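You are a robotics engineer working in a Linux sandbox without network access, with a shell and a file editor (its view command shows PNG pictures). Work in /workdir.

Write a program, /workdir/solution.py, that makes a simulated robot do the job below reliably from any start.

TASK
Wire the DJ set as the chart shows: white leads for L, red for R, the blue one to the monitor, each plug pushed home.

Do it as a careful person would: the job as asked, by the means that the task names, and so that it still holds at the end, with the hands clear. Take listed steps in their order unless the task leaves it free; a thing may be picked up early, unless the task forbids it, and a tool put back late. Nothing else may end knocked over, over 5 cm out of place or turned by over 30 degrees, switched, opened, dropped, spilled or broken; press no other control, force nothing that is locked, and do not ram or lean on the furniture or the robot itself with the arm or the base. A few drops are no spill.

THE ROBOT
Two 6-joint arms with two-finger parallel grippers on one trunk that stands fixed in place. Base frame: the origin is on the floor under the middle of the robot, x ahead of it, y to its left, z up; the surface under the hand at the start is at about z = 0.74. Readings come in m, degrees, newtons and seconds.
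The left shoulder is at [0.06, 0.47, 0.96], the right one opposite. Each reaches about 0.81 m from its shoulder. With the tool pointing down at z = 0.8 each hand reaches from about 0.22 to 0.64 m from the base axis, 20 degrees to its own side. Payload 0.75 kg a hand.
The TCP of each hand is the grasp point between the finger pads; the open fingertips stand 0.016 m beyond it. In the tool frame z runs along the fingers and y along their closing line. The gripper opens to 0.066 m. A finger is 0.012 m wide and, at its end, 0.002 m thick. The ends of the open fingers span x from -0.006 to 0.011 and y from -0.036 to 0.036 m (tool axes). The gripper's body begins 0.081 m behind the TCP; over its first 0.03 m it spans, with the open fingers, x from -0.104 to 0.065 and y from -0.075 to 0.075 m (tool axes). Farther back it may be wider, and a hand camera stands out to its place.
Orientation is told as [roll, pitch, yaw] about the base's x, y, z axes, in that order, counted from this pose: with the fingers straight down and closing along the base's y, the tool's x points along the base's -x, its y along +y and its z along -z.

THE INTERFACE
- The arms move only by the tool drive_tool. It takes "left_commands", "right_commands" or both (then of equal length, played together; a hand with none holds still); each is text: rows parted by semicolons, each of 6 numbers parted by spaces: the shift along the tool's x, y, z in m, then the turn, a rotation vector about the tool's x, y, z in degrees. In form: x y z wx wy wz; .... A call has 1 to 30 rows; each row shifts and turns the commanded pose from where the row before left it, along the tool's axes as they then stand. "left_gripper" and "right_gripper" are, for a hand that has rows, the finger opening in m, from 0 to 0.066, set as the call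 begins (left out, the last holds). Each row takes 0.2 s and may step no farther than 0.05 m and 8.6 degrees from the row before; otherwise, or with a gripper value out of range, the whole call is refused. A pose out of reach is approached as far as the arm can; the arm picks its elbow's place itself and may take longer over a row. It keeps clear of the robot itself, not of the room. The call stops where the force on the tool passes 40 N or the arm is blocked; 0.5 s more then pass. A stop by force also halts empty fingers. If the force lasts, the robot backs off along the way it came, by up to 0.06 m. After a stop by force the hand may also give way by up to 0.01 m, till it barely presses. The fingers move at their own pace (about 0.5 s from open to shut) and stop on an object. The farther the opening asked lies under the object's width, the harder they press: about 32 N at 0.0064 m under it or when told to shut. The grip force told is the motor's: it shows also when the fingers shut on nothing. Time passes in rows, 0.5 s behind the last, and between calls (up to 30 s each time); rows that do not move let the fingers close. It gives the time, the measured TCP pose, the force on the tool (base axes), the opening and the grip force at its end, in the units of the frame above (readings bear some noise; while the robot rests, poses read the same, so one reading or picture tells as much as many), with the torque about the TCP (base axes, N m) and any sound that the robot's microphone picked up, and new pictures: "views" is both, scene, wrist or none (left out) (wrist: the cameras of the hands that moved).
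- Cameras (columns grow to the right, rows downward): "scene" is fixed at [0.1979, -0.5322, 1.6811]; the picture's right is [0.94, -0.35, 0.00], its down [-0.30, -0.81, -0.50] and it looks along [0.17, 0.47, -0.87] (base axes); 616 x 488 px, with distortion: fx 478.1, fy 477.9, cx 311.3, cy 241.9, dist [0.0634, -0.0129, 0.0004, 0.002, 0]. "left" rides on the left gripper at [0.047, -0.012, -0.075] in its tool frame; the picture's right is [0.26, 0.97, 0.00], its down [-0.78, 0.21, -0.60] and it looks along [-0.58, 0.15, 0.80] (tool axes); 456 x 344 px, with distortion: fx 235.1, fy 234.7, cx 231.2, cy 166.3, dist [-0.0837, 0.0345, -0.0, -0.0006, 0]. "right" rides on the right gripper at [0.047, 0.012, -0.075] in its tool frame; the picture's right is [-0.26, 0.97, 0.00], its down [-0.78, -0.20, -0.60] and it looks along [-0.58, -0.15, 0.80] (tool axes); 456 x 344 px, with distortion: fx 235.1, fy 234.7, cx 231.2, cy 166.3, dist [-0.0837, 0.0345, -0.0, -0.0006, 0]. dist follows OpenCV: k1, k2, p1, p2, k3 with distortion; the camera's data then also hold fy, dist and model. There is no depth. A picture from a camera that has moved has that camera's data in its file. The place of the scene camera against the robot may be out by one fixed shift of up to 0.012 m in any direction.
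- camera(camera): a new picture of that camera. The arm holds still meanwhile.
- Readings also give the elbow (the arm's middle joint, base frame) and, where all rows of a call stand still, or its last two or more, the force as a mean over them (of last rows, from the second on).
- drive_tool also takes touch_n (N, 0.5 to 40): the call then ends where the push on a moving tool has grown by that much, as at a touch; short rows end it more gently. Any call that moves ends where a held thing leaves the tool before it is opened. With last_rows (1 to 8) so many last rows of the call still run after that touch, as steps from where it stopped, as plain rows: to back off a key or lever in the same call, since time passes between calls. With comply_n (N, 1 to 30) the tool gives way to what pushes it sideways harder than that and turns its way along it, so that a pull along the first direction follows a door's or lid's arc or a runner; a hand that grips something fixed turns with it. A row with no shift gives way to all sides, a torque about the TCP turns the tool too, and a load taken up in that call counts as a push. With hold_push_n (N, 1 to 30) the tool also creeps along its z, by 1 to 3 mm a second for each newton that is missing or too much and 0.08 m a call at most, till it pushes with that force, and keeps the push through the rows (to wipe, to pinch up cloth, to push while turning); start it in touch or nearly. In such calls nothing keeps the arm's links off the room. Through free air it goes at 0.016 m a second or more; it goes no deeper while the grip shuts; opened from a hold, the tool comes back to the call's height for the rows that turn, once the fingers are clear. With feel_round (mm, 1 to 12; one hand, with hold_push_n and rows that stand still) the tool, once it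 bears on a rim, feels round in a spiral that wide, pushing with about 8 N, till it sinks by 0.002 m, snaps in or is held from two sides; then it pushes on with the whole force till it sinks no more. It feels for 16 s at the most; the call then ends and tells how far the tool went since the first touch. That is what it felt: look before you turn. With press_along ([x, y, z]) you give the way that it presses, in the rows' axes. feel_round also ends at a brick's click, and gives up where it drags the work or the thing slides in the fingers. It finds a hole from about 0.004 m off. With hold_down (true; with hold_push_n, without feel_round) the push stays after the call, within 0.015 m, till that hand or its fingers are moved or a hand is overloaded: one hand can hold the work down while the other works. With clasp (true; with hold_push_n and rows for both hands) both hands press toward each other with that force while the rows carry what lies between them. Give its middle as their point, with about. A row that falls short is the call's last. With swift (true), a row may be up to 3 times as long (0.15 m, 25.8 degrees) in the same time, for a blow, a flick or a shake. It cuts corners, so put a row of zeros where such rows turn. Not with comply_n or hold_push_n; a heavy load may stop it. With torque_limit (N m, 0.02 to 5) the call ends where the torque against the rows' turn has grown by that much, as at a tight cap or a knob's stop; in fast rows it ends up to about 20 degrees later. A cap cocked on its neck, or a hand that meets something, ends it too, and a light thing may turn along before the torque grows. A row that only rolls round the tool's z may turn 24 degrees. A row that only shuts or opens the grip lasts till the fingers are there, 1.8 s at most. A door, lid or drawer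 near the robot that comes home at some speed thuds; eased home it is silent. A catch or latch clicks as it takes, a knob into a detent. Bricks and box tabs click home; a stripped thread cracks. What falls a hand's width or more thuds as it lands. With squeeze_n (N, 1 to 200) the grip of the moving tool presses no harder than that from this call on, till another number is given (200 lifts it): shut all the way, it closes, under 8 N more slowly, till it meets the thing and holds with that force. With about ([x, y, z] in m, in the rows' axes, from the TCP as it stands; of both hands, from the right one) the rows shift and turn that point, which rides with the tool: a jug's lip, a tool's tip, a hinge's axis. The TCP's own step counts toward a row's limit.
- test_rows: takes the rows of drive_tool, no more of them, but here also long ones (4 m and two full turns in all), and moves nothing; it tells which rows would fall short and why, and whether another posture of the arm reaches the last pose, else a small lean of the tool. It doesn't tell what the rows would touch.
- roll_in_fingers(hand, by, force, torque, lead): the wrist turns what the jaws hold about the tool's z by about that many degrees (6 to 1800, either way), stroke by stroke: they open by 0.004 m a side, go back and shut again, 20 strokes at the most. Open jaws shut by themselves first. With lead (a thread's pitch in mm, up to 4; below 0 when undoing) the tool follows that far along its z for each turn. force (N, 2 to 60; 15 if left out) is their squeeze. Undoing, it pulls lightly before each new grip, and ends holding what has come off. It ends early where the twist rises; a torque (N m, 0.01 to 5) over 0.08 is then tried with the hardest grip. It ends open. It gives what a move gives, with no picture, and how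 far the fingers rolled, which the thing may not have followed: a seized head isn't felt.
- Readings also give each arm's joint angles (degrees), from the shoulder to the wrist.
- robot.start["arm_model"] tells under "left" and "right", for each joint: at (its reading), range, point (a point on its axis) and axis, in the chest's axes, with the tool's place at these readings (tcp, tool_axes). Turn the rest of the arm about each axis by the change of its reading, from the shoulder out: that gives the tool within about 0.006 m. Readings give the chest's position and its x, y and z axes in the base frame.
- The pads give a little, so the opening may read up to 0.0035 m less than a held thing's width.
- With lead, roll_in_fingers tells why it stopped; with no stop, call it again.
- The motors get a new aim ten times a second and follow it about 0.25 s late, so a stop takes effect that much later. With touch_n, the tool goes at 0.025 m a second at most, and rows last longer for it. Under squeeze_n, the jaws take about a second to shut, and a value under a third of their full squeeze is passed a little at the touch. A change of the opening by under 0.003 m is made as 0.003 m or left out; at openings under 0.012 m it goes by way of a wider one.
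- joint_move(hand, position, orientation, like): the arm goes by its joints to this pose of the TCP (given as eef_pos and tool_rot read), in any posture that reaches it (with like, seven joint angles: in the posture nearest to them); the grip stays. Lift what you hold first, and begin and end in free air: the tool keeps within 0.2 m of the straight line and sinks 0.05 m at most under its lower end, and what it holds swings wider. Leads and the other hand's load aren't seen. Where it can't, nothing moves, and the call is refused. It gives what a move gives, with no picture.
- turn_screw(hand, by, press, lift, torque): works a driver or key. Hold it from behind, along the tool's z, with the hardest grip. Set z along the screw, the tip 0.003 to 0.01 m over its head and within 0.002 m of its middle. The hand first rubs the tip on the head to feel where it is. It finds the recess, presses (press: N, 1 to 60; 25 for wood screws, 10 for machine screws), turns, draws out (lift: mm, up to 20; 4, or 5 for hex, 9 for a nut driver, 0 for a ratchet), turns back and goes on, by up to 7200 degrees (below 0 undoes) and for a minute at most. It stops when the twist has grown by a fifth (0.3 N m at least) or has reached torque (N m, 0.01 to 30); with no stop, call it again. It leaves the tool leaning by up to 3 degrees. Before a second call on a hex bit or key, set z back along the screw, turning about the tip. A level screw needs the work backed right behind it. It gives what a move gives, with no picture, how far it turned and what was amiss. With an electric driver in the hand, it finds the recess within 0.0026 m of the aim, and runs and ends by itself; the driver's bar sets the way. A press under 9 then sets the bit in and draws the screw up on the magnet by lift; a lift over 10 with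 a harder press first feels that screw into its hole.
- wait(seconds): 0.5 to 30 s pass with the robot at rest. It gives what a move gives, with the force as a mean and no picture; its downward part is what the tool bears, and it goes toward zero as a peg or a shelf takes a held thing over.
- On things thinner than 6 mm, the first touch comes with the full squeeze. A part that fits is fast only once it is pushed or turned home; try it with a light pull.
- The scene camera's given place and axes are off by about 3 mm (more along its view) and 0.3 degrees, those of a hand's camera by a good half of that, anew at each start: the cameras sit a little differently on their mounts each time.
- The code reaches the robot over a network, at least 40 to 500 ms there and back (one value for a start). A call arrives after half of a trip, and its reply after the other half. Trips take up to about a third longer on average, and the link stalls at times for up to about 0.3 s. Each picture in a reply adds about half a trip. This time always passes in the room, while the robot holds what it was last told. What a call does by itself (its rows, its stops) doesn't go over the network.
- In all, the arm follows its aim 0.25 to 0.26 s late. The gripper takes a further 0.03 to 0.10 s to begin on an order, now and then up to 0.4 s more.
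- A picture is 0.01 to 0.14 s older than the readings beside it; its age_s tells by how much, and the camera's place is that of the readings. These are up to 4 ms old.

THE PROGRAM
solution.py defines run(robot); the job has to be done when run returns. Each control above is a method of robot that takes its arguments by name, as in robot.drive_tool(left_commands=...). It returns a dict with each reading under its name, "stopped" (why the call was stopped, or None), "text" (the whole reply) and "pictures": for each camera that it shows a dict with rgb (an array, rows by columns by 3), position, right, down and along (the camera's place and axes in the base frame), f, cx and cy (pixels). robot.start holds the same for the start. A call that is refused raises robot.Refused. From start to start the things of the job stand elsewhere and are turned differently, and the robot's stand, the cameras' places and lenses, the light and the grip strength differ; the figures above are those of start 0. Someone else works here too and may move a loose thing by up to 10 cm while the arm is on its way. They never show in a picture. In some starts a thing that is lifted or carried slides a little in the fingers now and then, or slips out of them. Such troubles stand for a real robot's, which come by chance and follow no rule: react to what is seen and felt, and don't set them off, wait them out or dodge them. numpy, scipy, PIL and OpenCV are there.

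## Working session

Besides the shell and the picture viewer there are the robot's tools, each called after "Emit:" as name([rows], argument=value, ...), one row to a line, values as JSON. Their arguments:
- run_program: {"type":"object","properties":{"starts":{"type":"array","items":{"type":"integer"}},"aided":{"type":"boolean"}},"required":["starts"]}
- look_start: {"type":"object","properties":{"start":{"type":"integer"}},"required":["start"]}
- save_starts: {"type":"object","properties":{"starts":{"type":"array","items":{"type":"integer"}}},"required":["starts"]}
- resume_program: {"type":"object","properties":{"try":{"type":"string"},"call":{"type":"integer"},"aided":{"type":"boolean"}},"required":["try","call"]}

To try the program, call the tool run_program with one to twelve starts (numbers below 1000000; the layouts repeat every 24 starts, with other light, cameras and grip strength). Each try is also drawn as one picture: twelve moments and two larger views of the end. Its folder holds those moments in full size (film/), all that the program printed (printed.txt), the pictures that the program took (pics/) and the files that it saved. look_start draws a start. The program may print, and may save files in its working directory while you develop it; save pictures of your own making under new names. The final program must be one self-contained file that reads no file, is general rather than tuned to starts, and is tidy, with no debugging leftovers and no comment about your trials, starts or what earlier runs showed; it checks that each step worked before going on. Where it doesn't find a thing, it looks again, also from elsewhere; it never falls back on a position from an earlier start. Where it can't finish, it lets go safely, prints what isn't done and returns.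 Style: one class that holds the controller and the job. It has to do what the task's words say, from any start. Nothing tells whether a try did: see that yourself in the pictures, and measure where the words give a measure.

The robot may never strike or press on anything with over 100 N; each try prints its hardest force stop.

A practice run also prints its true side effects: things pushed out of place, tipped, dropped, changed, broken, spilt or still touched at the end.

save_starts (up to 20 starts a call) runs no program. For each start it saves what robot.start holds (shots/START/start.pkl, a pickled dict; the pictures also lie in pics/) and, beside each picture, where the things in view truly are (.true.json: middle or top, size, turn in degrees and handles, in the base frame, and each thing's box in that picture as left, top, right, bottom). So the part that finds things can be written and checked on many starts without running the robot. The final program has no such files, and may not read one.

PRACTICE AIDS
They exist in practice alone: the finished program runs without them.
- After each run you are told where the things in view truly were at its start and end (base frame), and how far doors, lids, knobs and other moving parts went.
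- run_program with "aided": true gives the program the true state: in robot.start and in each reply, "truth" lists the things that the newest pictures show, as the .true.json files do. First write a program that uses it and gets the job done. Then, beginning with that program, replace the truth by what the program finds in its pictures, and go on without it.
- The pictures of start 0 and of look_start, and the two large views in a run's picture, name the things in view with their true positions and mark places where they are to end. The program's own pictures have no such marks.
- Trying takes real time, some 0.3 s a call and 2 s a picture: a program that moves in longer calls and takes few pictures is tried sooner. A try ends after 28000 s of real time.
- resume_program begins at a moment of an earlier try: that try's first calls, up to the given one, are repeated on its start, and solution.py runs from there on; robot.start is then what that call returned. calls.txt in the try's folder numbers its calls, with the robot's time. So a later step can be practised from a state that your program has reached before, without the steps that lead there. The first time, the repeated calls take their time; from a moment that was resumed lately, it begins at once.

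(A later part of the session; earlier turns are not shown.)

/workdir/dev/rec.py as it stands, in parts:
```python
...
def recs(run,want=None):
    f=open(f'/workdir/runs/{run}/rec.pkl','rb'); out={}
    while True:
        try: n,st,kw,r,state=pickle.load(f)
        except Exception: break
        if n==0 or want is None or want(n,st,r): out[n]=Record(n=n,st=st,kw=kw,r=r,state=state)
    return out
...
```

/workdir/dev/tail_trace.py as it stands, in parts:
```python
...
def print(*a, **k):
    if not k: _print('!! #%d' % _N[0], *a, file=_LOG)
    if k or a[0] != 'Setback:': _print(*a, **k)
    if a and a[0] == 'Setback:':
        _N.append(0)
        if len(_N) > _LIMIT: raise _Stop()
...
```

```bash
cd /workdir/src; cat 60_insert.py 70_job.py
```

```text
    # ---- Plugging in ----

    def at_socket(self, held, name, gap, roll):
        """The tool's pose that holds a plug on a socket's axis, with this gap between tip and face."""
        mouth, inward = self.socket(name)
        return self.holding(held, mouth - inward * (gap + PIN_TIP), heading_of(inward), roll)

    def plan_push(self, side, held, name):
        """The easiest roll for pushing a held plug home."""
        options = [Record(roll=roll * DEG, cost=abs(roll) / 160,
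                          poses=[self.at_socket(held, name, gap, roll * DEG) for gap in (HOME, 0.025)])
                   for roll in range(-35, 36, 7)]
        state, self.state[name] = self.state[name], "empty"
        best = self.easiest(side, options, 0.02)
        self.state[name] = state
        return best

    @staticmethod
    def usual_hold(tilt, along=GRIP_AT):
        """How a plug lies in fingers that have this tilt to it."""
        axis = np.array([-np.cos(tilt), 0.0, np.sin(tilt)])
        return Record(centre=PAD - axis * along, axis=axis)

    def tip_offset(self, side, name):
        """The gap between the held plug's tip and a socket's face, and the tip's miss of its axis."""
        (centre, axis), (mouth, inward) = self.in_hand(side), self.socket(name)
        offset = centre + axis * PIN_TIP - mouth
        return -offset @ inward, offset - inward * (offset @ inward)

    def line_up(self, side, name):
        """Bring the held plug's tip before a socket, by sight; the roll that was chosen.

        The first looks are from a little aside, so that the ring shows between the fingers.
        """
        held, device = self.arms[side].held, self.devices[SOCKETS[name].device]
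        place, rotation = self.at_socket(held, name, 0.07, self.plan_push(side, held, name).roll)
        self.travel(side, place + rotation @ Y * -0.011 * OUTWARD[side], rotation, look=True)
        views = [self.view(side)]
        self.measure_held(views[0])
        if not (self.search(name, views, 0.016, [device.heading]) and self.refine(name, views)):
            device.lost = True
            raise RuntimeError("the socket %s is not seen" % name)
        plan = self.plan_push(side, held, name)
        if plan.ease < -1.85:
            raise RuntimeError("this grip does not reach %s" % name)
        for gap, aside in ((0.03, 0.007), (0.012, 0.0)):
            place, rotation = self.at_socket(held, name, gap, plan.roll)
            place = place + rotation @ (np.cross(Y, held.axis) * 0.7 - Y * OUTWARD[side]) * aside
            self.move({side: [(place - level(device.heading) * 0.008, rotation), (place, rotation)]}, 0.008, look=True)
            views.append(self.view(side))
            self.measure_held(views[-1])
            if not self.refine(name, views):
                raise RuntimeError("the socket %s was lost from sight" % name)
        return plan.roll

    def push(self, side, name, roll, force):
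        """Push along a socket's axis: each joint is bent by just the share of the force that it bears."""
        arm, inward = self.arms[side], self.socket(name)[1]
        place, rotation = self.at_socket(arm.held, name, self.tip_offset(side, name)[0] - 0.004, roll)
        q, load = self.solve(side, place, rotation), force * (inward - 0.03 * Z)
        jacobian = self.forward(side, q + arm.offset, True)
        bend = jacobian.T @ np.r_[load, np.cross(rotation @ arm.held.centre, load)] / STIFFNESS
        sliding = np.clip(np.linalg.solve(jacobian, np.r_[inward, 0, 0, 0]) / 0.5, -1, 1)
        sag, play = self.slack(side, q)
        command = q + sag + play * sliding + bend
        self.send({side: [(arm.command + command) / 2, command, command]})

    def press(self, side, name, roll, goal, force, most):
        """Push on, harder when the plug sticks; the force that got its gap under goal, or None."""
        gap = self.tip_offset(side, name)[0]
        while gap > goal:
            if force > most or self.snapped or self.reply["stopped"] or self.reply[side + "_opening"] < 0.002:
                return None
            self.push(side, name, roll, force)
            before, gap = gap, self.tip_offset(side, name)[0]
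            force += 4 * (before - gap < 0.0015)
        return force

    def ease_off(self, side, **options):
        q = self.joints(side)
        self.send({side: list(np.linspace(self.arms[side].command, q + self.slack(side, q)[0], 3)[1:])}, **options)

    def enter(self, side, name, roll):
        """Put the pin into the hole before it; False if it only meets the face.

        Pictures tell directions better than distances, so a touch corrects the socket's distance.
        """
        arm, device = self.arms[side], self.devices[SOCKETS[name].device]
        held, inward, nearer = arm.held, level(device.heading), HALO[SOCKETS[name].colour]
        self.snapped = False
        for aside, up in ((0, 0.5), (0, 0.5), (0, 2.5), (0, -1.5), (2, 0.5), (-2, 0.5)):
            (place, rotation), aim = self.pose(side), (np.cross(Z, inward) * aside + Z * up) / 1000
            sight = self.socket(name)[0] - place - rotation @ arm.mount[0]
            device.centre += aim - sight * nearer / (sight @ inward)
            for gaps in ([0.005], [0.012, 0.005], [0.012, 0.005]):
                self.move({side: [self.at_socket(held, name, gap, roll) for gap in gaps]}, 0.003)
                if norm(self.tip_offset(side, name)[1]) < 0.001:
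                    break
            self.feel(side, [self.at_socket(held, name, -0.003, roll)], 0.002)
            self.press(side, name, roll, -0.009, 0, 4)
            stall = self.tip_offset(side, name)[0]
            if stall < -0.003 and self.press(side, name, roll, max(stall - 0.004, -0.014), 4,
                                             16 if stall < -0.007 else 12):
                return True
            place, rotation = self.pose(side)
            device.centre -= aim
            self.move({side: [self.at_socket(held, name, max(stall, 0) + 0.012, roll)]}, 0.005, look=True)
            view = self.view(side)
            self.measure_held(view)
            self.refine(name, [view])
            tip = place + rotation @ (held.centre + held.axis * PIN_TIP)
            nearer = np.clip((self.socket(name)[0] - tip) @ inward + 0.001, -0.003, 0.005)
        return False

    def push_home(self, side, name, roll):
        """Push the held plug until it snaps or slides in the fingers, and follow a device that gives way."""
        held, device = self.arms[side].held, self.devices[SOCKETS[name].device]
        stood, lay, force = device.centre.copy(), held.centre, 4
        for _ in range(8):
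            force = self.press(side, name, roll, HOME - 0.004, force, 32)
            self.ease_off(side, look=True)
            if not self.measure_held(self.view(side)):
                break
            beyond = HOME - self.tip_offset(side, name)[0]
            if beyond > 0.003:
                device.centre += level(device.heading) * (beyond + 0.004 * (not self.snapped))
            if self.snapped or force is None or norm(held.centre - lay) > 0.008 or norm(device.centre - stood) > 0.05:
                break
        device.lost |= norm(device.centre - stood) > 0.005

    def plug_in(self, side, name):
        """Plug the held plug into a socket and let go of it."""
        for _ in range(2):
            roll = self.line_up(side, name)
            if self.enter(side, name, roll):
                self.push_home(side, name, roll)
                if self.snapped or self.tip_offset(side, name)[0] < -0.015 or self.reply[side + "_opening"] < 0.01:
                    self.state[name] = "home" if self.snapped else "in"
                    return self.release(side)
                self.move({side: [self.at_socket(self.arms[side].held, name, 0.03, roll)]}, 0.005)
                break
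        self.devices[SOCKETS[name].device].lost = True
        raise RuntimeError("the pin did not go into %s" % name)

    # ---- Checking ----

    def inspect(self, name, view):
        """The gap of the plug that a view shows in a socket, or None; notes where its device has got to."""
        (mouth, inward), colour, plug = self.socket(name), SOCKETS[name].colour, None
        for aside, out in itertools.product((0, -0.007, 0.007, -0.014, 0.014), np.arange(-2, 5) * 0.005):
            if not plug or plug.share < 0.85:
                fit = self.fit_plug(view, colour, mouth + np.cross(Z, inward) * aside - inward * (BODY_HALF + out),
                                    inward, Z, (0.005, 0.003, 0.0007, 8 * DEG, 2 * DEG), bare=False, shaded=True)
                plug = fit if not plug or fit.share > plug.share + 0.03 else plug
        if plug.share < 0.6:
            return None
        self.hide_plug(view, plug.centre, plug.axis, False)
        ring = max((self.fit_ring([view], colour, plug.centre + plug.axis * (BODY_HALF + out), heading_of(plug.axis),
                                  (0.01, 0.01, 0.001, 0.001)) for out in np.arange(5) * 0.005), key=lambda r: r.share)
        if ring.share < 0.5:
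            return None
        device = self.devices[SOCKETS[name].device]
        if abs(ring.heading - device.heading) > 5 * DEG and SOCKETS[name].device != "mixer":
            device.heading = ring.heading
        device.centre += ring.centre - self.socket(name)[0]
        lines = np.column_stack([plug.axis, unit(view.place - ring.centre)])
        return np.linalg.lstsq(lines, ring.centre - plug.centre, rcond=None)[0][0] - PIN_TIP

    def check(self, name):
        """Look how a plug sits in its socket, and push it home from behind unless it is."""
        self.checks[name] += 1
        plug = self.plugs[name]
        holds = [self.usual_hold(degrees * DEG, SHOVE_AT) for degrees in (20, 28, 36)]
        plan, held = max(((self.plan_push(side, held, name), held) for held in holds for side in SIDES),
                         key=lambda pair: pair[0].ease)
        side, inward, gap, views = plan.side, self.socket(name)[1], None, []
        for back, aside, up in ((0.015, 0.0, 0.04), (0.0, 0.012, 0.07), (0.04, -0.012, 0.04)):
            place, rotation = self.at_socket(held, name, HOME + back, plan.roll)
            self.travel(side, place + np.cross(Z, inward) * aside + Z * up, rotation, opening=0.05, look=True)
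            views.append(self.view(side))
            gap = self.inspect(name, self.view(side))
            if gap is not None:
                break
        if gap is None and len(self.search(name, views, 0.02, [heading_of(inward)])) > 1:
            self.state[name], plug.seen = "empty", False
            plug.centre, plug.axis = np.r_[(self.socket(name)[0] - inward * 0.05)[:2], TABLE + BODY_RADIUS], inward
            raise RuntimeError("the plug has come out of %s" % name)
        if self.state[name] == "home" and (gap is None or gap < HOME + 0.003):
            self.state[name] = "checked"
            return
        gap = HOME + 0.012 if gap is None else gap
        place, rotation = self.at_socket(held, name, gap, plan.roll)
        self.move({side: [(place + Z * 0.03, rotation)]}, 0.015, opening=0.024)
        self.feel(side, [(place + Z * 0.01, rotation), (place, rotation)], 0.005)
        self.grip(side, 0.0)
        self.arms[side].held, held.plug, self.snapped = held, plug, False
        self.press(side, name, plan.roll, HOME - 0.016, 0, 30)
        self.ease_off(side)
        self.state[name] = "home" if self.snapped or gap < HOME + 0.002 else "in"
        self.release(side)

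    # ---- The job ----

    def prepare(self):
        """Calibrate the arms, find the devices and the plugs and choose a socket for each plug."""
        views = self.tour(CALIBRATION_TOUR)
        for stations in SURVEYS:
            self.overview = self.tour(stations)
            views += self.overview
            if self.calibrate(views):
                self.note(views)
                self.find_devices(views)
                if not all(plug.seen for plug in self.loose()):
                    self.survey(True)
                for colour in COLOURS:
                    self.pair_up(colour)
                return True
        raise RuntimeError("the row of devices was not found")

    def plan(self, plug, name):
        """The arm and tilt with which a plug is most easily both taken and pushed home."""
        plans = []
        for side, degrees in itertools.product(SIDES, (12, 18, 24, 30, 36)):
            grasp = self.plan_grasp(side, plug, [degrees * DEG], 20)
            if grasp.ease > 0:
                grasp.ease = min(grasp.ease, self.plan_push(side, self.usual_hold(grasp.tilt), name).ease)
                grasp.ease *= 1 - abs(degrees - 22) / 80 if grasp.ease > 0 else 1
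            plans.append(grasp)
        return max(plans, key=lambda plan: plan.ease)

    def to_draw(self, plug):
        """Whether this is the outer plug of a loose lead that has yet to be drawn out to its side."""
        socket, middle = SOCKETS[plug.socket], self.devices["mixer"].centre[1]
        return (socket.device != "mixer" and self.state[MATE[plug.socket]] == "empty" and plug.tries < 6
                and (plug.centre[1] - middle) * np.sign(socket.along) < (0.38 if plug.laid else 0.47))

    def blocking(self, plug):
        """The loose plug that would lie worst under or beyond this one's cord once that is in.

        Gives it with the harm, from 0 to 1, and the place where it would be out of the way.
        """
        socket, mouth = SOCKETS[plug.socket], self.socket(plug.socket)[0]
        worst = Record(plug=None, harm=0.0)
        for other in self.loose():
            if other is not plug and other.centre is not None:
                sense, (out, aside, _) = np.sign(SOCKETS[other.socket].along - socket.along), mouth - other.centre
                shortfall = (0.07 if out < 0.08 else 0.045) + aside * sense
                harm = np.clip(shortfall / 0.045, 0, 1)
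                harm *= np.clip((0.2 - out) / 0.04, 0, 1) if socket.device == "mixer" else 1
                if harm > worst.harm:
                    worst = Record(plug=other, harm=harm, place=other.centre + Y * sense * (shortfall + 0.04))
        return worst

    def urgency(self, plug):
        """Leads are drawn out from the nearest on; then the mixer is wired from the farthest on, and the rest."""
        if self.to_draw(plug):
            rank = 8 - plug.centre[0] - (not plug.seen)
        else:
            rank = (SOCKETS[plug.socket].device == "mixer") * (3 + plug.centre[0]) - self.blocking(plug).harm
        return rank - 2 * (plug.tries // 6)

    def take(self, plug, liked=None):
        """Pick a plug up in any way, with the liked arm if that can; the arm's side."""
        grasps = [self.plan_grasp(side, plug, np.array([0, 10, 20, 30, 40]) * DEG, 35) for side in SIDES]
        grasp = max(grasps, key=lambda g: g.ease + (g.side == liked))
        if grasp.ease < -1.9:
            plug.balks = 2
            raise RuntimeError("a %s plug is out of reach" % plug.colour)
        self.pick(grasp.side, plug, grasp.tilt, 35)
        return grasp.side

    def draw_out(self, plug):
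        """Draw a lead along its line by its outer plug, as far as suits taking the other plug to the mixer."""
        mate, middle = self.plugs[MATE[plug.socket]], self.devices["mixer"].centre[1]
        outward = np.sign(SOCKETS[plug.socket].along)
        line = Y * outward if mate.centre is None else unit(plug.centre - mate.centre + Y * outward * 0.2)

        def end(reach):
            return plug.centre + line * (middle + outward * reach - plug.centre[1]) / line[1]

        def worth(reach):
            follower = Record(centre=end(reach) - line * LEAD_SPAN, axis=-line)
            return np.clip(self.plan(follower, mate.socket).ease, -0.2, 0.6) + reach

        aim = end(max((0.55, 0.51), key=worth)), line
        self.lay_down(self.take(plug, "left" if outward > 0 else "right"), aim)

    def connect(self, plug):
        """Take a plug to its socket or, if that is awkward from where it lies, to a better place."""
        blocked = self.blocking(plug)
        if blocked.harm > 0.6 and blocked.plug.seen and blocked.plug.shifts < 1:
            blocked.plug.shifts += 1
            return self.lay_down(self.take(blocked.plug), (blocked.place, blocked.plug.axis))
        if DEVICES[SOCKETS[plug.socket].device].loose:
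            self.find_devices([self.look_at(self.socket(plug.socket)[0], 0.22)])
        plan = self.plan(plug, plug.socket)
        if plan.ease < (0 if plug.laid else 0.4):
            return self.lay_down(self.take(plug))
        self.pick(plan.side, plug, plan.tilt, 20)
        held = self.arms[plan.side].held
        if held.axis @ self.usual_hold(plan.tilt).axis < np.cos(14 * DEG) or (
                self.plan_push(plan.side, held, plug.socket).ease < -1.8):
            return self.lay_down(plan.side)
        self.plug_in(plan.side, plug.socket)

    def next_plug(self, loose):
        """Look round and return the most urgent of these plugs; if that isn't seen, look again thoroughly."""
        for thorough in (False, True):
            if thorough or any(plug.tries for plug in self.plugs.values()):
                self.survey(thorough)
                self.find_devices(self.overview)
            plug = max((plug for plug in loose if plug.centre is not None), key=self.urgency, default=None)
            if plug and (plug.seen or thorough):
                return plug
        for plug in loose:
            plug.tries += 5
        raise RuntimeError("no plug is found to go on with")

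    def step(self):
        """Do the next piece of the job; False if none is left."""
        unsure = [name for name, state in self.state.items() if state in ("in", "home") and self.checks[name] < 4]
        urgent = [name for name in unsure if self.state[name] == "in"]
        loose = [plug for plug in self.loose() if plug.tries < 15]
        if urgent or unsure and not loose:
            self.check((urgent or unsure)[0])
        elif loose:
            plug = self.next_plug(loose)
            hard = plug.balks > 1 or not plug.seen
            action = self.tug if hard else self.draw_out if self.to_draw(plug) else self.connect
            plug.tries += 1
            action(plug)
        return bool(unsure or loose)

    def let_go(self):
        """Lay down whatever is held, or note where it fell, and steady an arm that was stopped."""
        for side, arm in self.arms.items():
            if arm.held and self.reply[side + "_opening"] < 0.004:
                centre, axis = self.in_hand(side)
                plug, arm.held = arm.held.plug, None
                plug.centre, plug.axis, plug.seen = np.r_[centre[:2], TABLE + BODY_RADIUS], axis, False
            if arm.adrift:
                place, rotation = self.pose(side)
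                if place[2] < 0.86:
                    self.move({side: [(place + Z * 0.04 - X * 0.02, rotation)]}, 0.012)
                self.anchor(side)
            if arm.held:
                self.lay_down(side)

    def withdraw(self):
        self.tour(SURVEYS[0][:1])
        return True

    def attempt(self, action):
        """The result of an action begun with free hands, or None after a setback."""
        try:
            self.let_go()
            return action()
        except (RuntimeError, self.robot.Refused) as setback:
            print("Setback:", setback)
            return None

    def wire(self):
        """Do the job, take the hands away and print what isn't done."""
        if self.attempt(self.prepare) or self.attempt(self.prepare):
            for _ in range(120):
                if self.attempt(self.step) is False:
                    break
        if not any(self.attempt(self.withdraw) for _ in range(3)):
            for side in SIDES:
                self.grip(side, 0.03)
        undone = [name for name, state in self.state.items() if state not in ("home", "checked")]
        print("Not done: " + ", ".join(undone) if undone else "All plugs are home.")


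def run(robot):
    Wiring(robot).wire()
```

```bash
cd /workdir/dev; cat tail_trace.py; cat top.py; cat ov.py; cat rec.py; ls; ls ../runs | tail -30
```

```text
# ======== development tracer (not part of the program) ========
import copy, inspect as _inspect, pickle, time, traceback, os
_LOG = open('log.txt', 'w', buffering=1); _REC = open('rec.pkl', 'wb'); _W = [None]; _N = [0]
np.set_printoptions(suppress=True, linewidth=250, precision=1)
def _say(*a): print(*a, file=_LOG)
def _mm(v): return np.round(np.asarray(v, float) * 1000, 1)
def _light(w):
    return copy.deepcopy(dict(arms=w.arms, devices=w.devices, state=w.state, plugs=w.plugs, checks=w.checks))
def _pack(r):
    r = dict(r); r['pictures'] = {k: {**p, 'rgb': cv2.imencode('.png', p['rgb'], [cv2.IMWRITE_PNG_COMPRESSION, 1])[1]} for k, p in r.get('pictures', {}).items()}
    return r
class _Proxy:
    def __init__(s, robot):
        s._r = robot; s.start = robot.start; s.Refused = robot.Refused
        pickle.dump((0, 'start', None, _pack(robot.start), None), _REC)
    def __getattr__(s, name):
        def call(**kw):
            st = [f.function for f in _inspect.stack(0)[1:] if f.function in vars(Wiring) and f.function not in ('send', 'wire', 'connect', 'attempt', 'step', 'next_plug', 'plug_in', 'press')][::-1]
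            r = getattr(s._r, name)(**kw); _N[0] += 1
            hs = [h for h in SIDES if h + '_commands' in kw] or [kw.get('hand', kw.get('camera', 'left'))]
            _say(f"#{_N[0]} t{r.get('clock')} {'>'.join(st)}", *[f"{h[0]}{_mm(r[h+'_eef_pos'])} F{np.round(r[h+'_wrist_force']).astype(int)} o{r[h+'_opening']*1000:.1f}" for h in hs if h + '_eef_pos' in r],
                 'PIC' * bool(r.get('pictures')), 'HEARD ' + str(r['heard']) if r.get('heard') else '', 'STOP ' + r['stopped'][:170] if r.get('stopped') else '',
                 *[l[:200] for l in r['text'].split('\n') if (':' not in l[:45] or 'short' in l and 'stopped' not in l) and 'joints allow' not in l])
            pickle.dump((_N[0], '>'.join(st), kw, _pack(r), _light(_W[0])), _REC); _REC.flush()
            return r
        return call
def _wrap(name, after):
    f = getattr(Wiring, name)
    def g(self, *a, **k):
        out = f(self, *a, **k)
        try: after(self, out, *a, **k)
        except Exception: _say('trace error', name, traceback.format_exc(limit=1))
        return out
    setattr(Wiring, name, g)
def _moved(w, out, goals, *a, **k):
    for h, poses in goals.items():
        p, R = w.pose(h); e = p - poses[-1][0]; r = turn_of(R @ poses[-1][1].T) / DEG
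        if norm(e) > .004 or norm(r) > 1.5 or os.environ.get('ALLERR'): _say('     err', h[0], _mm(e), r, 'sag', w.arms[h].sag / DEG, 'play', w.arms[h].play / DEG)
_wrap('move', _moved)
_wrap('calibrate', lambda w, o, v: _say('  CAL', o, *[w.arms[h].offset / DEG for h in SIDES], *[_mm(w.arms[h].mount_shift) for h in SIDES], _mm(w.devices['mixer'].centre) if w.devices else ''))
_AB = dict(zip(SOCKETS, 'MON aL aR 1L 1R BOO mL mR 2L 2R bL bR pL pR'.split()))
def _pl(p): return _AB[p.socket] + (f":{p.centre[0]*1000:.0f},{p.centre[1]*1000:.0f},{heading_of(p.axis)/DEG:.0f}" if p.centre is not None else '') + '?' * (not p.seen)
_wrap('note', lambda w, o, v, c=COLOURS, were=None: _say('  NOTE', ' '.join(_pl(p) for p in w.loose() if p.colour in c)))
_wrap('prepare', lambda w, o: _say('== PAIRS', ' '.join(_pl(p) for p in w.loose()), 'mixer', _mm(w.devices['mixer'].centre)))
_wrap('next_plug', lambda w, p, l: _say('== NEXT #%d' % _N[0], _pl(p), 'tug' if p.balks > 1 or not p.seen else 'draw' if w.to_draw(p) else 'ease %.2f' % w.plan(p, p.socket).ease + (',%s:%.1f' % (_AB[w.blocking(p).plug.socket], w.blocking(p).harm) if w.blocking(p).harm > .25 else ''), 'missing', *[_pl(q) for q in l if not q.seen]))
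_wrap('follow', lambda w, o, p: _say('== LAID', _pl(p), 'mate', _pl(w.plugs[MATE[p.socket]])))
_wrap('free_spot', lambda w, o, *a: _say('  spot', _mm(o[:2]), o[2]))
def _held(w, o, v):
    h = w.arms[v.side].held; _say('  held', o, _mm(h.centre), 'tilt %.1f yaw %.1f' % (np.arctan2(h.axis[2], -h.axis[0]) / DEG, h.axis[1] / DEG), 'tip', _mm(h.centre + h.axis * PIN_TIP), 'share %.2f' % max(_S[-16:])); _S.clear()
_wrap('measure_held', _held)
_W.append(0); _W.append(0)
_S = []
def _fp(w, o, *a, **k):
    if k.get('shaded'): _S.append(o.share)
_wrap('fit_plug', _fp)
def _fr(w, o, *a, **k): _W[2] = o.share
_wrap('fit_ring', _fr)
_wrap('refine', lambda w, o, n, v, *a: _say('  ring', n, o, _mm(w.socket(n)[0]), '%.1f' % (heading_of(w.socket(n)[1]) / DEG), 'share %.2f' % _W[2], len(v)))
def _tip(w, o, side, name, *a):
    if w.arms[side].held:
        g, m = w.tip_offset(side, name); _say('  tip gap', _mm(g), 'miss', _mm(m), *(['force', str(a[1])] if len(a) > 1 else ['->', o]))
for _n in ('line_up', 'enter', 'push', 'push_home'): _wrap(_n, _tip)
_wrap('plug_in', lambda w, o, s, n: _say('== RESULT', n, w.state[n], 'device', _mm(w.devices[SOCKETS[n].device].centre)))
_wrap('locate', lambda w, o, n, v: _say('  locate', n, o, _mm(w.socket(n)[0]), '%.0f' % (heading_of(w.socket(n)[1]) / DEG)))
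_wrap('inspect', lambda w, o, n, v: _say('== INSPECT', n, w.state[n], 'gap', None if o is None else _mm(o)))
_print = print
def print(*a, **k):
    if not k: _print('!! #%d' % _N[0], *a, file=_LOG)
    if k or a[0] != 'Setback:': _print(*a, **k)
    if a and a[0] == 'Setback:':
        _N.append(0)
        if len(_N) > _LIMIT: raise _Stop()
class _Stop(BaseException): pass
_LIMIT = 10
def run(robot):
    w = _W[0] = Wiring(_Proxy(robot))
    try: w.wire()
    except _Stop: _print('stopped', sum(v in ('home', 'checked') for v in w.state.values()), 'home')
    except Exception:
        _say(traceback.format_exc()); raise
    _say('== END', w.state)
    try: w.let_go(); w.tour(SURVEYS[0])
    except Exception: pass
# orthophoto of a survey: top.py RUN:n  (n = last call of a survey; 0 = the last one)
from rec import *
import sys
def ortho(run,n,res=.0016):
    R=recs(run,lambda k,st,r: r.get('pictures') and 'tour' in st and (not n or n-25<k<=n))
    ns=sorted(R)[-3:]; w=at(R,ns[-1]); m=w.devices['mixer'].centre
    g=lattice(np.arange(m[0]+.05,m[0]-.37,-res),np.arange(m[1]+.66,m[1]-.66,-res),[TABLE+.004])[:,:,0]
    acc=np.zeros(g.shape,np.float32); best=np.zeros(g.shape[:2])
    for k in ns:
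        w=at(R,k)
        for h in w.reply['pictures']:
            v=w.view(h); u=w.project(v,g); im=cv2.remap(rgb(w,h),u,None,cv2.INTER_LINEAR).astype(np.float32)
            wt=(w.sample(v,g)[...,SEEN]>.99)*unit(v.place-g)[...,2]; s=wt>best; acc[s]=im[s]; best[s]=wt[s]
    im=(255*np.clip(acc/np.percentile(acc,99.5),0,1)**.7).astype(np.uint8)[...,::-1].copy()
    cv2.putText(im,f'{run} #{ns[-1]}',(5,im.shape[0]-6),0,.5,(0,255,255)); return im
if __name__=='__main__':
    ims=[ortho(a.split(':')[0],int(n)) for a in sys.argv[1:] for n in (a.split(':')[1].split(',') if ':' in a else [0])]
    s=ims[0].shape[1::-1]; sheet([cv2.resize(i,s) for i in ims],'a.png',2 if len(ims)>1 else 1,False)
import sys,re,glob
short=[('Setback: ',''),('the fingers did not get a ','misgrip '),(' plug is not where it was',' moved'),(' plug alone',''),('the pin did not go into','no entry'),('the socket ',''),(' plug slipped out of the',' slipped')]
for run in sys.argv[1:]:
  for d in sorted(glob.glob(f'/workdir/runs/{run}'+'*'*('_' not in run))):
    out=[]
    for l in open(d+'/log.txt'):
        l=l.rstrip()
        if l.startswith('== NEXT'):
            m=re.match(r'== NEXT #(\d+) (\w+):(\S+) (tug|draw|ease \S+) missing(.*)',l)
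            cur='#%s %s:%s %s%s'%(m[1],m[2],m[3],m[4].replace('ease ','e'),' miss['+' '.join(x.split(':')[0] for x in m[5].split())+']' if m[5].strip() else '')
            out.append([cur,m[2]+{'draw':'^','tug':'*'}.get(m[4],''),m[4]=='tug'])
        elif l.startswith('== LAID') and out and '^' not in out[-1][1]: out[-1][1]+='~'+(l.split()[2].split(':')[0] if not l.split()[2].startswith(out[-1][1]) else ''); out[-1][0]+=' laid '+l.split()[2].split(':')[1]
        elif l.startswith('== RESULT') and ' in device' in l: out[-1][0]+=' | IN'; out[-1][2]=True
        elif l.startswith('== INSPECT'):
            g=l.split()[-1]
            if g=='None' or float(g)>-27 or ' in gap' in l: out.append([l[11:],'',True])
        elif l.startswith('!!') and out:
            for a,b in short: l=l.replace(a,b)
            out[-1][0]+=' | '+l[3:90]; out[-1][2]=True
        elif 'STOP' in l and out: out[-1][0]+=' | STOP '+' '.join(l.split()[0:3:2])+' '+(re.search(r'\d+ N',l.split('STOP')[1]) or ['blk'])[0]; out[-1][2]=True
    print('--',d.split('/')[-1],' '.join(o[1] for o in out if o[1]))
    for o in out:
        if o[2]: print('   ',o[0])
from dbg import *
def recs(run,want=None):
    f=open(f'/workdir/runs/{run}/rec.pkl','rb'); out={}
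    while True:
        try: n,st,kw,r,state=pickle.load(f)
        except Exception: break
        if n==0 or want is None or want(n,st,r): out[n]=Record(n=n,st=st,kw=kw,r=r,state=state)
    return out
def unpack(r): return {**r,'pictures':{k:{**p,'rgb':cv2.imdecode(p['rgb'],-1)} for k,p in r.get('pictures',{}).items()}}
def at(R,n):
    import copy
    w=Wiring(Record(start=unpack(R[0].r))); w.reply=unpack(R[n].r); vars(w).update(copy.deepcopy(R[n].state))
    if 'left_eef_pos' not in w.reply: w.reply={**R[max(k for k in R if k<n and 'left_eef_pos' in R[k].r)].r,**w.reply}
    return w
def rgb(w,h): return w.reply['pictures'][h]['rgb']
F0.pkl
F1.pkl
F12.pkl
F18.pkl
__pycache__
a1.py
a10.py
a11.py
a2.py
a3.py
a4.py
a5.py
a6.py
a7.py
a8.py
a9.py
al.npy
al.py
ba0.py
build.py
cal11.pkl
cal12.pkl
cal16.pkl
cal18.pkl
cal19.pkl
cal2.pkl
cal23.pkl
cal3.pkl
cal6.pkl
cal8.pkl
core.py
core_old.py
dbg.py
drag.py
e1.py
ed.py
feat0.py
fm.py
hold_data.py
holds.pkl
hv.py
ins.py
kin.py
lag.npy
lg.py
lib.py
lint.py
m1.py
mont.py
ov.py
pairs.py
plot.py
rec.py
src_013
src_014
src_016
t1.py
t10.py
t11.py
t12.py
t13.py
t14.py
t15.py
t16.py
t17.py
t18.py
t19.py
t2.py
t20.py
t21.py
t22.py
t3.py
t4.py
t5.py
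t6.py
t7.py
t8.py
t9.py
tail_survey.py
tail_trace.py
top.py
truths.pkl
x.py
xlib.py
ylib.py
zoom.py
013_start1
013_start2
013_start5
014_start0
014_start11
014_start12
014_start2
014_start23
014_start5
015_start0
015_start11
015_start12
015_start18
015_start2
015_start23
015_start3
015_start5
016_start23
017_start1
017_start11
017_start12
017_start16
017_start18
017_start23
017_start3
017_start4
017_start5
017_start6
017_start7
017_start8
```

```bash
cd /workdir/dev; python3 ov.py 017 | cut -c1-600
```

```text
-- 017_start1 bR^ bL^ MON^ aL^ aR^ pR^ pL^ 1L~ 1L 2R 2L 1R mR mR BOO mL~ mL aR aL MON bL~ bL bR~ bR pL pL pR
    #221 mR:490,163,87 e0.81,mL:0.7 | #222 a white moved
    #405 bL:335,-417,-91 e0.97 | #412 DECK B OUT L is not seen laid 466,-110,0?
    #448 bR:265,-362,-90 e0.90 | #455 DECK B OUT R is not seen laid 486,-160,0?
    #493 pL:447,-355,-83 e0.95 | #503 misgrip white
    #535 pR:449,-345,-71 e0.95 | #577 All plugs are home.
-- 017_start11 bR^ bL^ aL^ MON^ aR^ pR^ pL^ 1L~ 1L 1R 2L 2R mR mL BOO aR~ aR aL MON bL bR pL pR
    #119 1L:399,-84,-93 e0.67 | STOP #180 push_home>push 40 N | IN
    CH 1 L in gap -28.8
    #570 pR:376,-527,-82 e0.80 | #615 All plugs are home.
-- 017_start12 bL^ MON^ aR^ pR^ aL^ pL^ 1L 2L 2R mR 1R 1R mL BOO BOO BOO* BOO BOO* BOO BOO* BOO BOO* BOO BOO* BOO aR aR
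    #227 1R:312,-0,-92 e0.97 miss[mL] | #237 misgrip red
    #293 BOO:208,-74,-108 e0.66 | #301 misgrip blue
    #304 BOO:208,-73,-108 e0.65 | #312 misgrip blue
    #315 BOO:208,-74,-108 tug
    #323 BOO:208,-73,-108 e0.65 | #331 misgrip blue
    #334 BOO:208,-74,-108 tug
    #342 BOO:208,-74,-108 e0.65 | #350 misgrip blue
    #353 BOO:208,-74,-108 tug
    #361 BOO:208,-74,-108 e0.66 | #369 misgrip blue
    #372 BOO:209,-75,-108 tug
    #380 BOO:209,-74,-108 e0.66 | #388 misgrip blue
    #391 BOO:208,-73,-108 tug
    #399 BOO:208,-74,-108 e0.65 | #407 misgrip blue
    #410 aR:315,569,79 e0.93 | #418 misgrip red
    #422 aR:315,569,80 e0.93 | #430 misgrip red
-- 017_start16 bR^ bL^ MON^ aR^ aL^ pR^ pL^ 1L~ 1L 2L 2R 1R* 1R* BOO mR~mL mR mL 1R* aR* bL bR pL~ pL pR MON~aL MON aL~aR aL aL~ aL aR
    #251 1R:267,-31,-106? tug miss[aR 1R] | #251 neither a red plug nor its cord is seen
    #276 1R:267,-31,-106? tug miss[aR 1R] | #276 neither a red plug nor its cord is seen
    #404 1R:267,-31,-106? tug miss[aR 1R] | #404 neither a red plug nor its cord is seen
    #429 aR:391,500,86? tug miss[aR] | #429 neither a red plug nor its cord is seen
    #494 pL:409,-481,-75 e0.92 miss[aR] | #550 AMP IN L is not seen laid 348,-403,0?
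    #672 aL:495,114,-30 e-1.75 | #673 a white moved
    #717 aR:452,176,89 e0.91 | #755 Not done: CH 1 R
-- 017_start18 bR^ bL^ MON^ aL^ aR^ pR^ pL^ 1L~ 1L 2L 2R mR mR 1R~mL 1R mL BOO aR aL MON bL bR~ bR pL pR
    #224 mR:441,143,81 e0.89,1R:0.5 | #231 misgrip red
    #461 bL:333,-412,-92 e0.97 | IN
    DECK B OUT L in gap -20.4
    #579 bR:297,-280,-77 e0.97 | IN
    DECK B OUT R in gap -26.8
    #654 pR:458,-375,-78 e0.97 | #696 All plugs are home.
-- 017_start23 bR^ bL^ MON^ aR^ pR^ pL^ aL^ 2L 2R mR 1L mR mL 1R~ 1R BOO aR aL MON bL bR~ bR pL pR
    #68 pR:467,-13,-90 draw | STOP #75 draw_out>lay_down>travel>move 48 N | #75 stopped in row 20 (right hand): the force on the tool passed its limit at 48 N (the
    #186 mR:456,230,106 e0.97,1R:0.3 | #195 misgrip red
    #532 pR:482,-302,-79 e0.88 | #576 All plugs are home.
-- 017_start3 bR^ MON^ bL^ aR^ aL^ pL^ pR^ 1L 2L~ 2L 2R mR~ mR 1R mL BOO aR aL MON bL bR pL pR
    #514 pR:417,-412,-73 e0.93 | #562 All plugs are home.
-- 017_start4 bR^ bL^ MON^ MON^ bL^ MON^ bL^ MON^ MON^ MON* aR^ aL^ pR^ pL^ 1L 1R 2L* 2L* 2L* 2L* 2L* 2L* 2R mR mL BOO 2L* 2L* bL* aL aR bR pL pR MON* MON* bL*
    #135 MON:203,103,85 draw miss[2L] | STOP #141 draw_out>take>pick>lift>move blk | #141 a slipped left hand
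    #146 MON:199,97,80 draw miss[2L] | STOP #151 draw_out>take>pick>lift>move blk | #151 a slipped left hand | #152 it found no way there; nothing moved
    #159 MON:195,93,80 tug miss[2L] | #159 the cord of a blue plug is out of reach
    #302 2L:250,-28,103? tug miss[2L]
    #341 2L:250,-28,103? tug miss[2L]
    #380 2L:250,-28,103? tug miss[2L]
    #419 2L:250,-28,103? tug miss[2L]
    #459 2L:250,-28,103? tug miss[2L]
    #499 2L:250,-28,103? tug miss[2L]
    #682 2L:250,-28,103? tug miss[MON 2L bL] | #682 neither a white plug nor its cord is seen
    #710 2L:250,-28,103? tug miss[MON 2L bL] | #710 neither a white plug nor its cord is seen
    #738 bL:312,-589,-76? tug miss[MON bL] | #738 neither a white plug nor its cord is seen
    #912 MON:195,93,80? tug miss[MON bL] | #912 neither a blue plug nor its cord is seen
    #940 MON:195,93,80? tug miss[MON bL] | #940 neither a blue plug nor its cord is seen
    #968 bL:312,-589,-76? tug miss[bL] | #968 neither a white plug nor its cord is seen
-- 017_start5 bL^ bR^ MON^ aL^ pR^ aR^ pL^ 1L~ mR 1L 2L 2R mL 1R BOO aR aL MON bL bR pL pR
    #510 pR:416,-415,-76 e0.91 | #558 All plugs are home.
-- 017_start6 bR^ bL^ MON^ aR^ pR^ aL^ pL^ 1L 2R 2L~1R 2L mR mL 1R BOO aR aL MON bL bR pL pR
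    #181 2L:266,89,93 e0.91 | STOP #209 push_home>push 40 N | IN
    CH 2 L in gap -19.7
    #534 pR:397,-431,-81 e0.91 | #578 All plugs are home.
-- 017_start7 bR^ bL^ MON^ aR^ aL^ pR^ pL^ 1L 2L 1R 1R 1R* 1R BOO~mL BOO mR mR mR* mL mR 2R aR bL bR pL pR aL MON
    #182 1R:411,-68,-115 e0.62,mL:0.6 | #183 a red moved
    #186 1R:411,-68,-116 e0.62,mL:0.6 | #187 a red moved
    #191 1R:411,-68,-116 tug
    #200 1R:404,-74,-82 e0.78,mL:0.6 | IN
    CH 1 R in gap -22.9
    #292 mR:416,65,94 e0.61 | #294 a red moved
    #297 mR:409,64,104 e0.61 | #299 a red moved
    #302 mR:416,64,90 tug
    #313 mL:366,141,130 e0.40 | IN
    MAIN L in gap -19.9
    MAIN L in gap -19.3
    MAIN L in gap -19.5
    MAIN L in gap -19.7
    #641 MON:295,381,111 e0.64 | #687 Not done: MAIN L
-- 017_start8 bR^ bL^ MON^ aR^ aL^ pL^ pR^ pR* pR^ 1L 2L MON^ 2R mR 1R BOO mL aR aL MON bL bR pL pR
    #90 pR:525,-251,-85 draw | #90 a red plug is out of reach
    #93 pR:525,-251,-86 tug
    #145 2L:312,-4,85 e0.97 | IN
    CH 2 L in gap -37.2
    #315 BOO:441,-61,-80 e0.68,mL:0.5 | STOP #339 push_home>push 40 N | IN
    BOOTH in gap -24.0 | STOP #355 check>push 40 N
    BOOTH in gap -24.8
    #596 pR:361,-496,-73 e0.91 | #640 All plugs are home.
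```

```bash
cd /workdir/dev; python3 - <<'E'
import subprocess
from rec import *
for run in ['017_start4','017_start7']:
    R=recs(run,lambda k,st,r: r.get('pictures') and 'tour' in st)
    print(run,[k for k in sorted(R) if k+1 not in R][:30])
E
grep -n "NEXT" ../runs/017_start4/log.txt | head -12 | cut -c1-150
```

```text
017_start4 [0, 11, 24, 37, 44, 50, 66, 78, 91, 106, 120, 127, 133, 146, 157, 162, 174, 187, 194, 200, 215, 228, 257, 288, 294, 300, 310, 316, 322, 327]
017_start7 [0, 11, 24, 37, 49, 54, 60, 75, 87, 101, 114, 145, 149, 154, 182, 186, 190, 200, 250, 262, 292, 297, 302, 312, 407, 435, 464, 493, 523, 550]
26:== NEXT #11 bR:239,-268,-89 draw missing
50:== NEXT #24 bL:277,-275,-86 draw missing
125:== NEXT #52 MON:290,-161,92 draw missing BOO:302,-388,-86?
150:== NEXT #66 MON:301,73,90 draw missing
173:== NEXT #78 bL:292,-212,-94 draw missing
205:== NEXT #93 MON:301,133,93 draw missing
237:== NEXT #108 bL:286,-220,-88 draw missing
311:== NEXT #135 MON:203,103,85 draw missing 2L:250,-28,103?
334:== NEXT #146 MON:199,97,80 draw missing 2L:250,-28,103?
366:== NEXT #159 MON:195,93,80 tug missing 2L:250,-28,103?
377:== NEXT #162 aR:372,399,87 draw missing 2L:250,-28,103?
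400:== NEXT #174 aL:409,134,82 draw missing 2L:250,-28,103?
```

```bash
cd /workdir/dev; python3 top.py 017_start4:24,37,66,78,91,106
```

```text
(no output)
```

View /workdir/v/a.png

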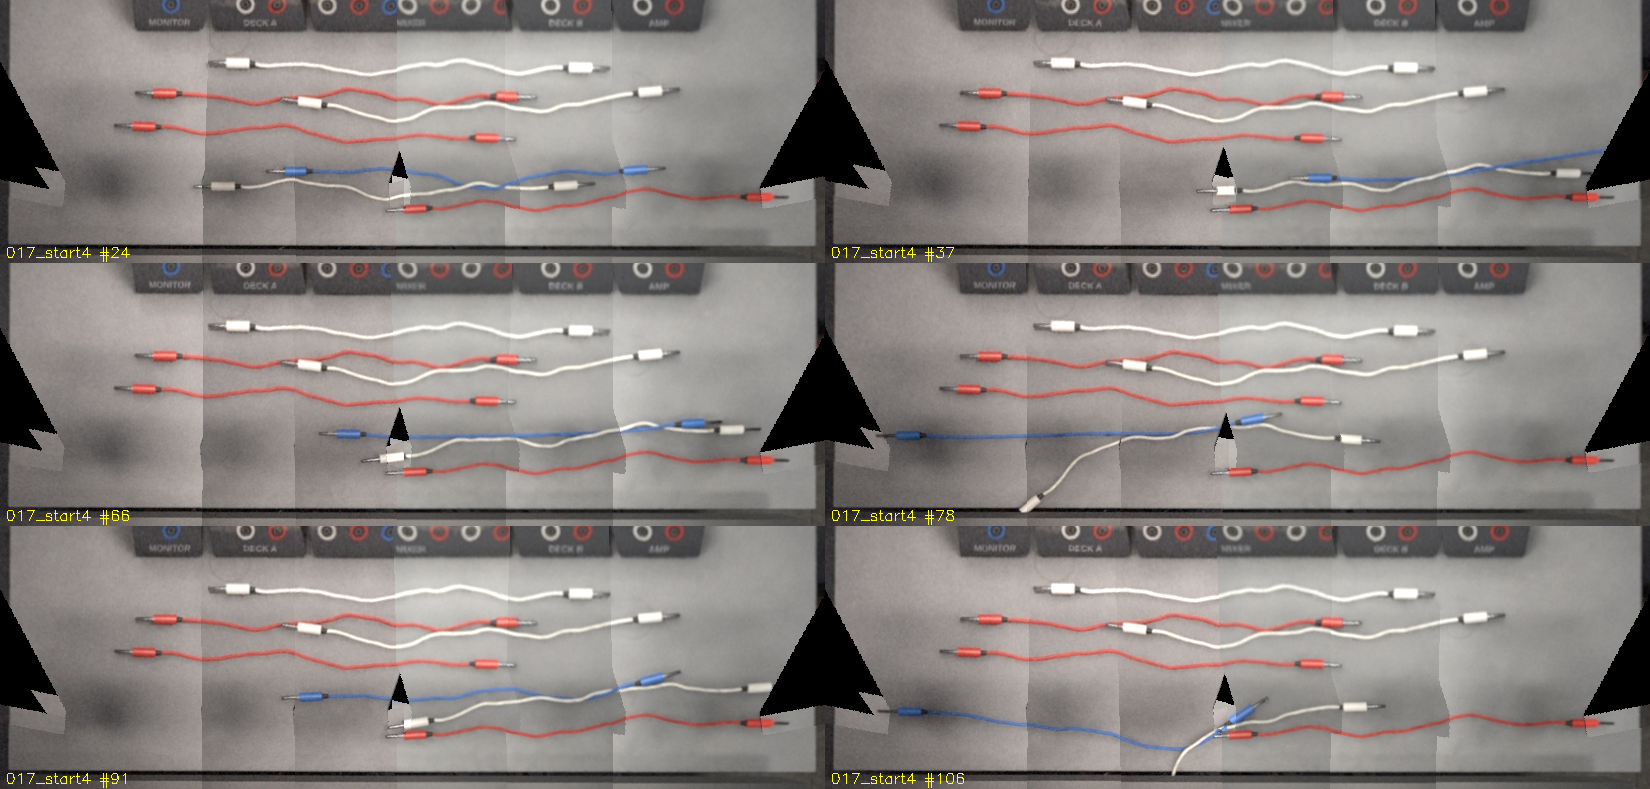

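```bash
cd /workdir/dev; cat t22.py | head -30; python3 t22.py 2>&1 | cut -c1-330 | head -30; cat t14.py
```

```text
from rec import *
import glob,re
first=True
for d in sorted(glob.glob('/workdir/runs/01[457]*')):
    run=d.split('/')[-1]
    if 'out of reach, appr' not in open(d+'/log.txt').read(): continue
    R=recs(run,lambda n,st,r:'out of reach, appr' in r.get('text',''))
    for n in sorted(R)[1:4]:
        w=at(R,n); t=R[n].r['text']; h='left' if 'left hand out of reach' in t else 'right'
        if first: print(t[:900]); first=False
        p,Ro=w.read_pose(h); q,Rq=w.pose(h)
        print(run,n,R[n].st[-25:],h[0],(p*1000).round(),np.round(w.reply[h+'_tool_rot']),'clr %.1f'%(1000*w.clearance(q,Rq,.026,w.obstacles()[:1])),'read %.1f'%(1000*w.clearance(p,Ro,.026,w.obstacles()[:1])),re.search(r'\(row \d+: (.*?)\)',t)[1][:130])
clock: 424.0
left_eef_pos: [0.2331, 0.3928, 0.9988]
left_tool_rot: [-2.2, 15.5, -2.5]
left_wrist_force: [0.7, -0.4, -0.1]
left_moment: [-0.02, -0.05, -0.01]
left_opening: 0.0659
left_gripper_force: 0.1
left_joint angles: [17.6, -21.4, 0.0, 124.9, 6.2, 91.0, 14.6]
left_elbow: [0.0091, 0.4859, 1.2609]
right_eef_pos: [0.3773, -0.0607, 0.8038]
right_tool_rot: [-21.6, 12.9, -5.8]
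right_wrist_force: [3.3, 1.8, 1.0]
right_moment: [-0.1, 0.11, 0.0]
right_opening: 0.0126
right_gripper_force: 29.3
right_joint angles: [52.6, 70.5, 0.0, 23.1, -1.0, 111.3, 55.8]
right_elbow: [0.2442, -0.2298, 1.0041]
right hand out of reach, approached as far as the arm can: row 9 (row 9: joint 2 at its end (1 is at the shoulder); short by 0.012 m and 0.0 degrees)
right joints allow a turn about the tool's z of: [120.0, -230.0]
chest position: [0.0, 0.0, 0.9599]
chest axes: [[1.0, 0.0, 0.0], [0.0, 1.0, 0.0], [0.0, 0.
015_start2 161 line_up>travel>move r [377. -61. 804.] [-22.  13.  -6.] clr 30.0 read 30.0 joint 2 at its end (1 is at the shoulder
015_start23 68 w_out>take>pick>lift>move r [456.  37. 767.] [ 21.   1. -89.] clr 30.0 read 30.0 joint 2 at its end (1 is at the shoulder
015_start23 69 _out>lay_down>travel>move r [456.  38. 758.] [ 21.   1. -88.] clr 30.0 read 30.0 joint 2 at its end (1 is at the shoulder
015_start23 70 draw_out>lay_down>feel r [456.  38. 758.] [ 21.   1. -88.] clr 30.0 read 30.0 joint 2 at its end (1 is at the shoulder
017_start12 295 pick>move l [207. -82. 787.] [ -19.  -19. -102.] clr 17.6 read 2.0 the arm would meet the robot's body; short by 0.01 m and 0.0 degrees
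017_start12 296 pick>feel l [203. -78. 780.] [ -19.  -19. -102.] clr 13.8 read -2.2 the arm would meet the robot's body; short by 0.004 m and 0.0 degrees
017_start12 307 pick>feel l [200. -77. 789.] [ -19.  -20. -103.] clr 10.7 read -4.9 the arm would meet the robot's body; short by 0.004 m and 0.0 degrees
017_start23 74 w_out>take>pick>lift>move r [454.  33. 762.] [ 20.   0. -89.] clr 30.0 read 30.0 joint 2 at its end (1 is at the shoulder
017_start4 152 let_go>move l [191.  55. 814.] [37.  5. 76.] clr -16.3 read -17.2 the arm would meet the robot's body; short by 0.006 m and 0.0 degrees
from rec import *
import sys,os
AB = dict(zip(SOCKETS, 'MON aL aR 1L 1R BOO mL mR 2L 2R bL bR pL pR'.split()))
def pl(p): return AB[p.socket] + (f":{p.centre[0]*1000:.0f},{p.centre[1]*1000:.0f},{heading_of(p.axis)/DEG:.0f}" if p.centre is not None else '') + '?' * (not p.seen)
def load(run):
    R=recs(run,lambda n,st,r: n<14 and r.get('pictures'))
    w=Wiring(Record(start=unpack(R[0].r))); views=[]
    for n in sorted(R)[1:]:
        if len(views)>=18: break
        w.reply=unpack(R[n].r); views+=[w.view(h) for h in w.reply['pictures'] if h in SIDES]
    w.overview=views[-6:]
    ok=w.calibrate(views); w.note(views)
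    w.look_at=lambda *a: views[0]
    w.find_devices(views)
    for c in COLOURS: w.pair_up(c)
    return w,views
if __name__=='__main__':
  for run in sys.argv[1:]:
    t=time.time(); w,views=load(run)
    print(run,'m',w.devices['mixer'].centre*1000,'%.0fs'%(time.time()-t))
    print('  ',' | '.join(pl(w.plugs[a])+' '+pl(w.plugs[b])+(' %.0f'%(1000*norm(w.plugs[a].centre-w.plugs[b].centre)) if w.plugs[a].seen and w.plugs[b].seen else '') for a,b in CHART))
    def pick(side,plug,tilt,roll):
        h=w.usual_hold(tilt); h.plug=plug; w.arms[side].held=h; w._p=plug; print('     ',side[0],'%.0f'%(tilt/DEG),pl(plug),end=' -> ')
    def release(side): w.arms[side].held=None
    w.pick=pick; w.release=release; w.travel=w.feel=lambda *a,**k:None; w.in_hand=lambda s:(w._p.centre,w._p.axis)
    for k in range(9):
        p=max([p for p in w.loose() if p.centre is not None],key=w.urgency)
        if not w.to_draw(p): break
        t=time.time(); p.tries+=1
        try: w.draw_out(p)
        except RuntimeError as e: print(e); continue
        m=w.plugs[MATE[p.socket]]; a=w.plan(p,p.socket); b=w.plan(m,m.socket)
        print(pl(p),a.side[0],'%.2f'%a.ease,'mate',pl(m),b.side[0],'%.2f'%b.ease,'%.0fs'%(time.time()-t))
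```

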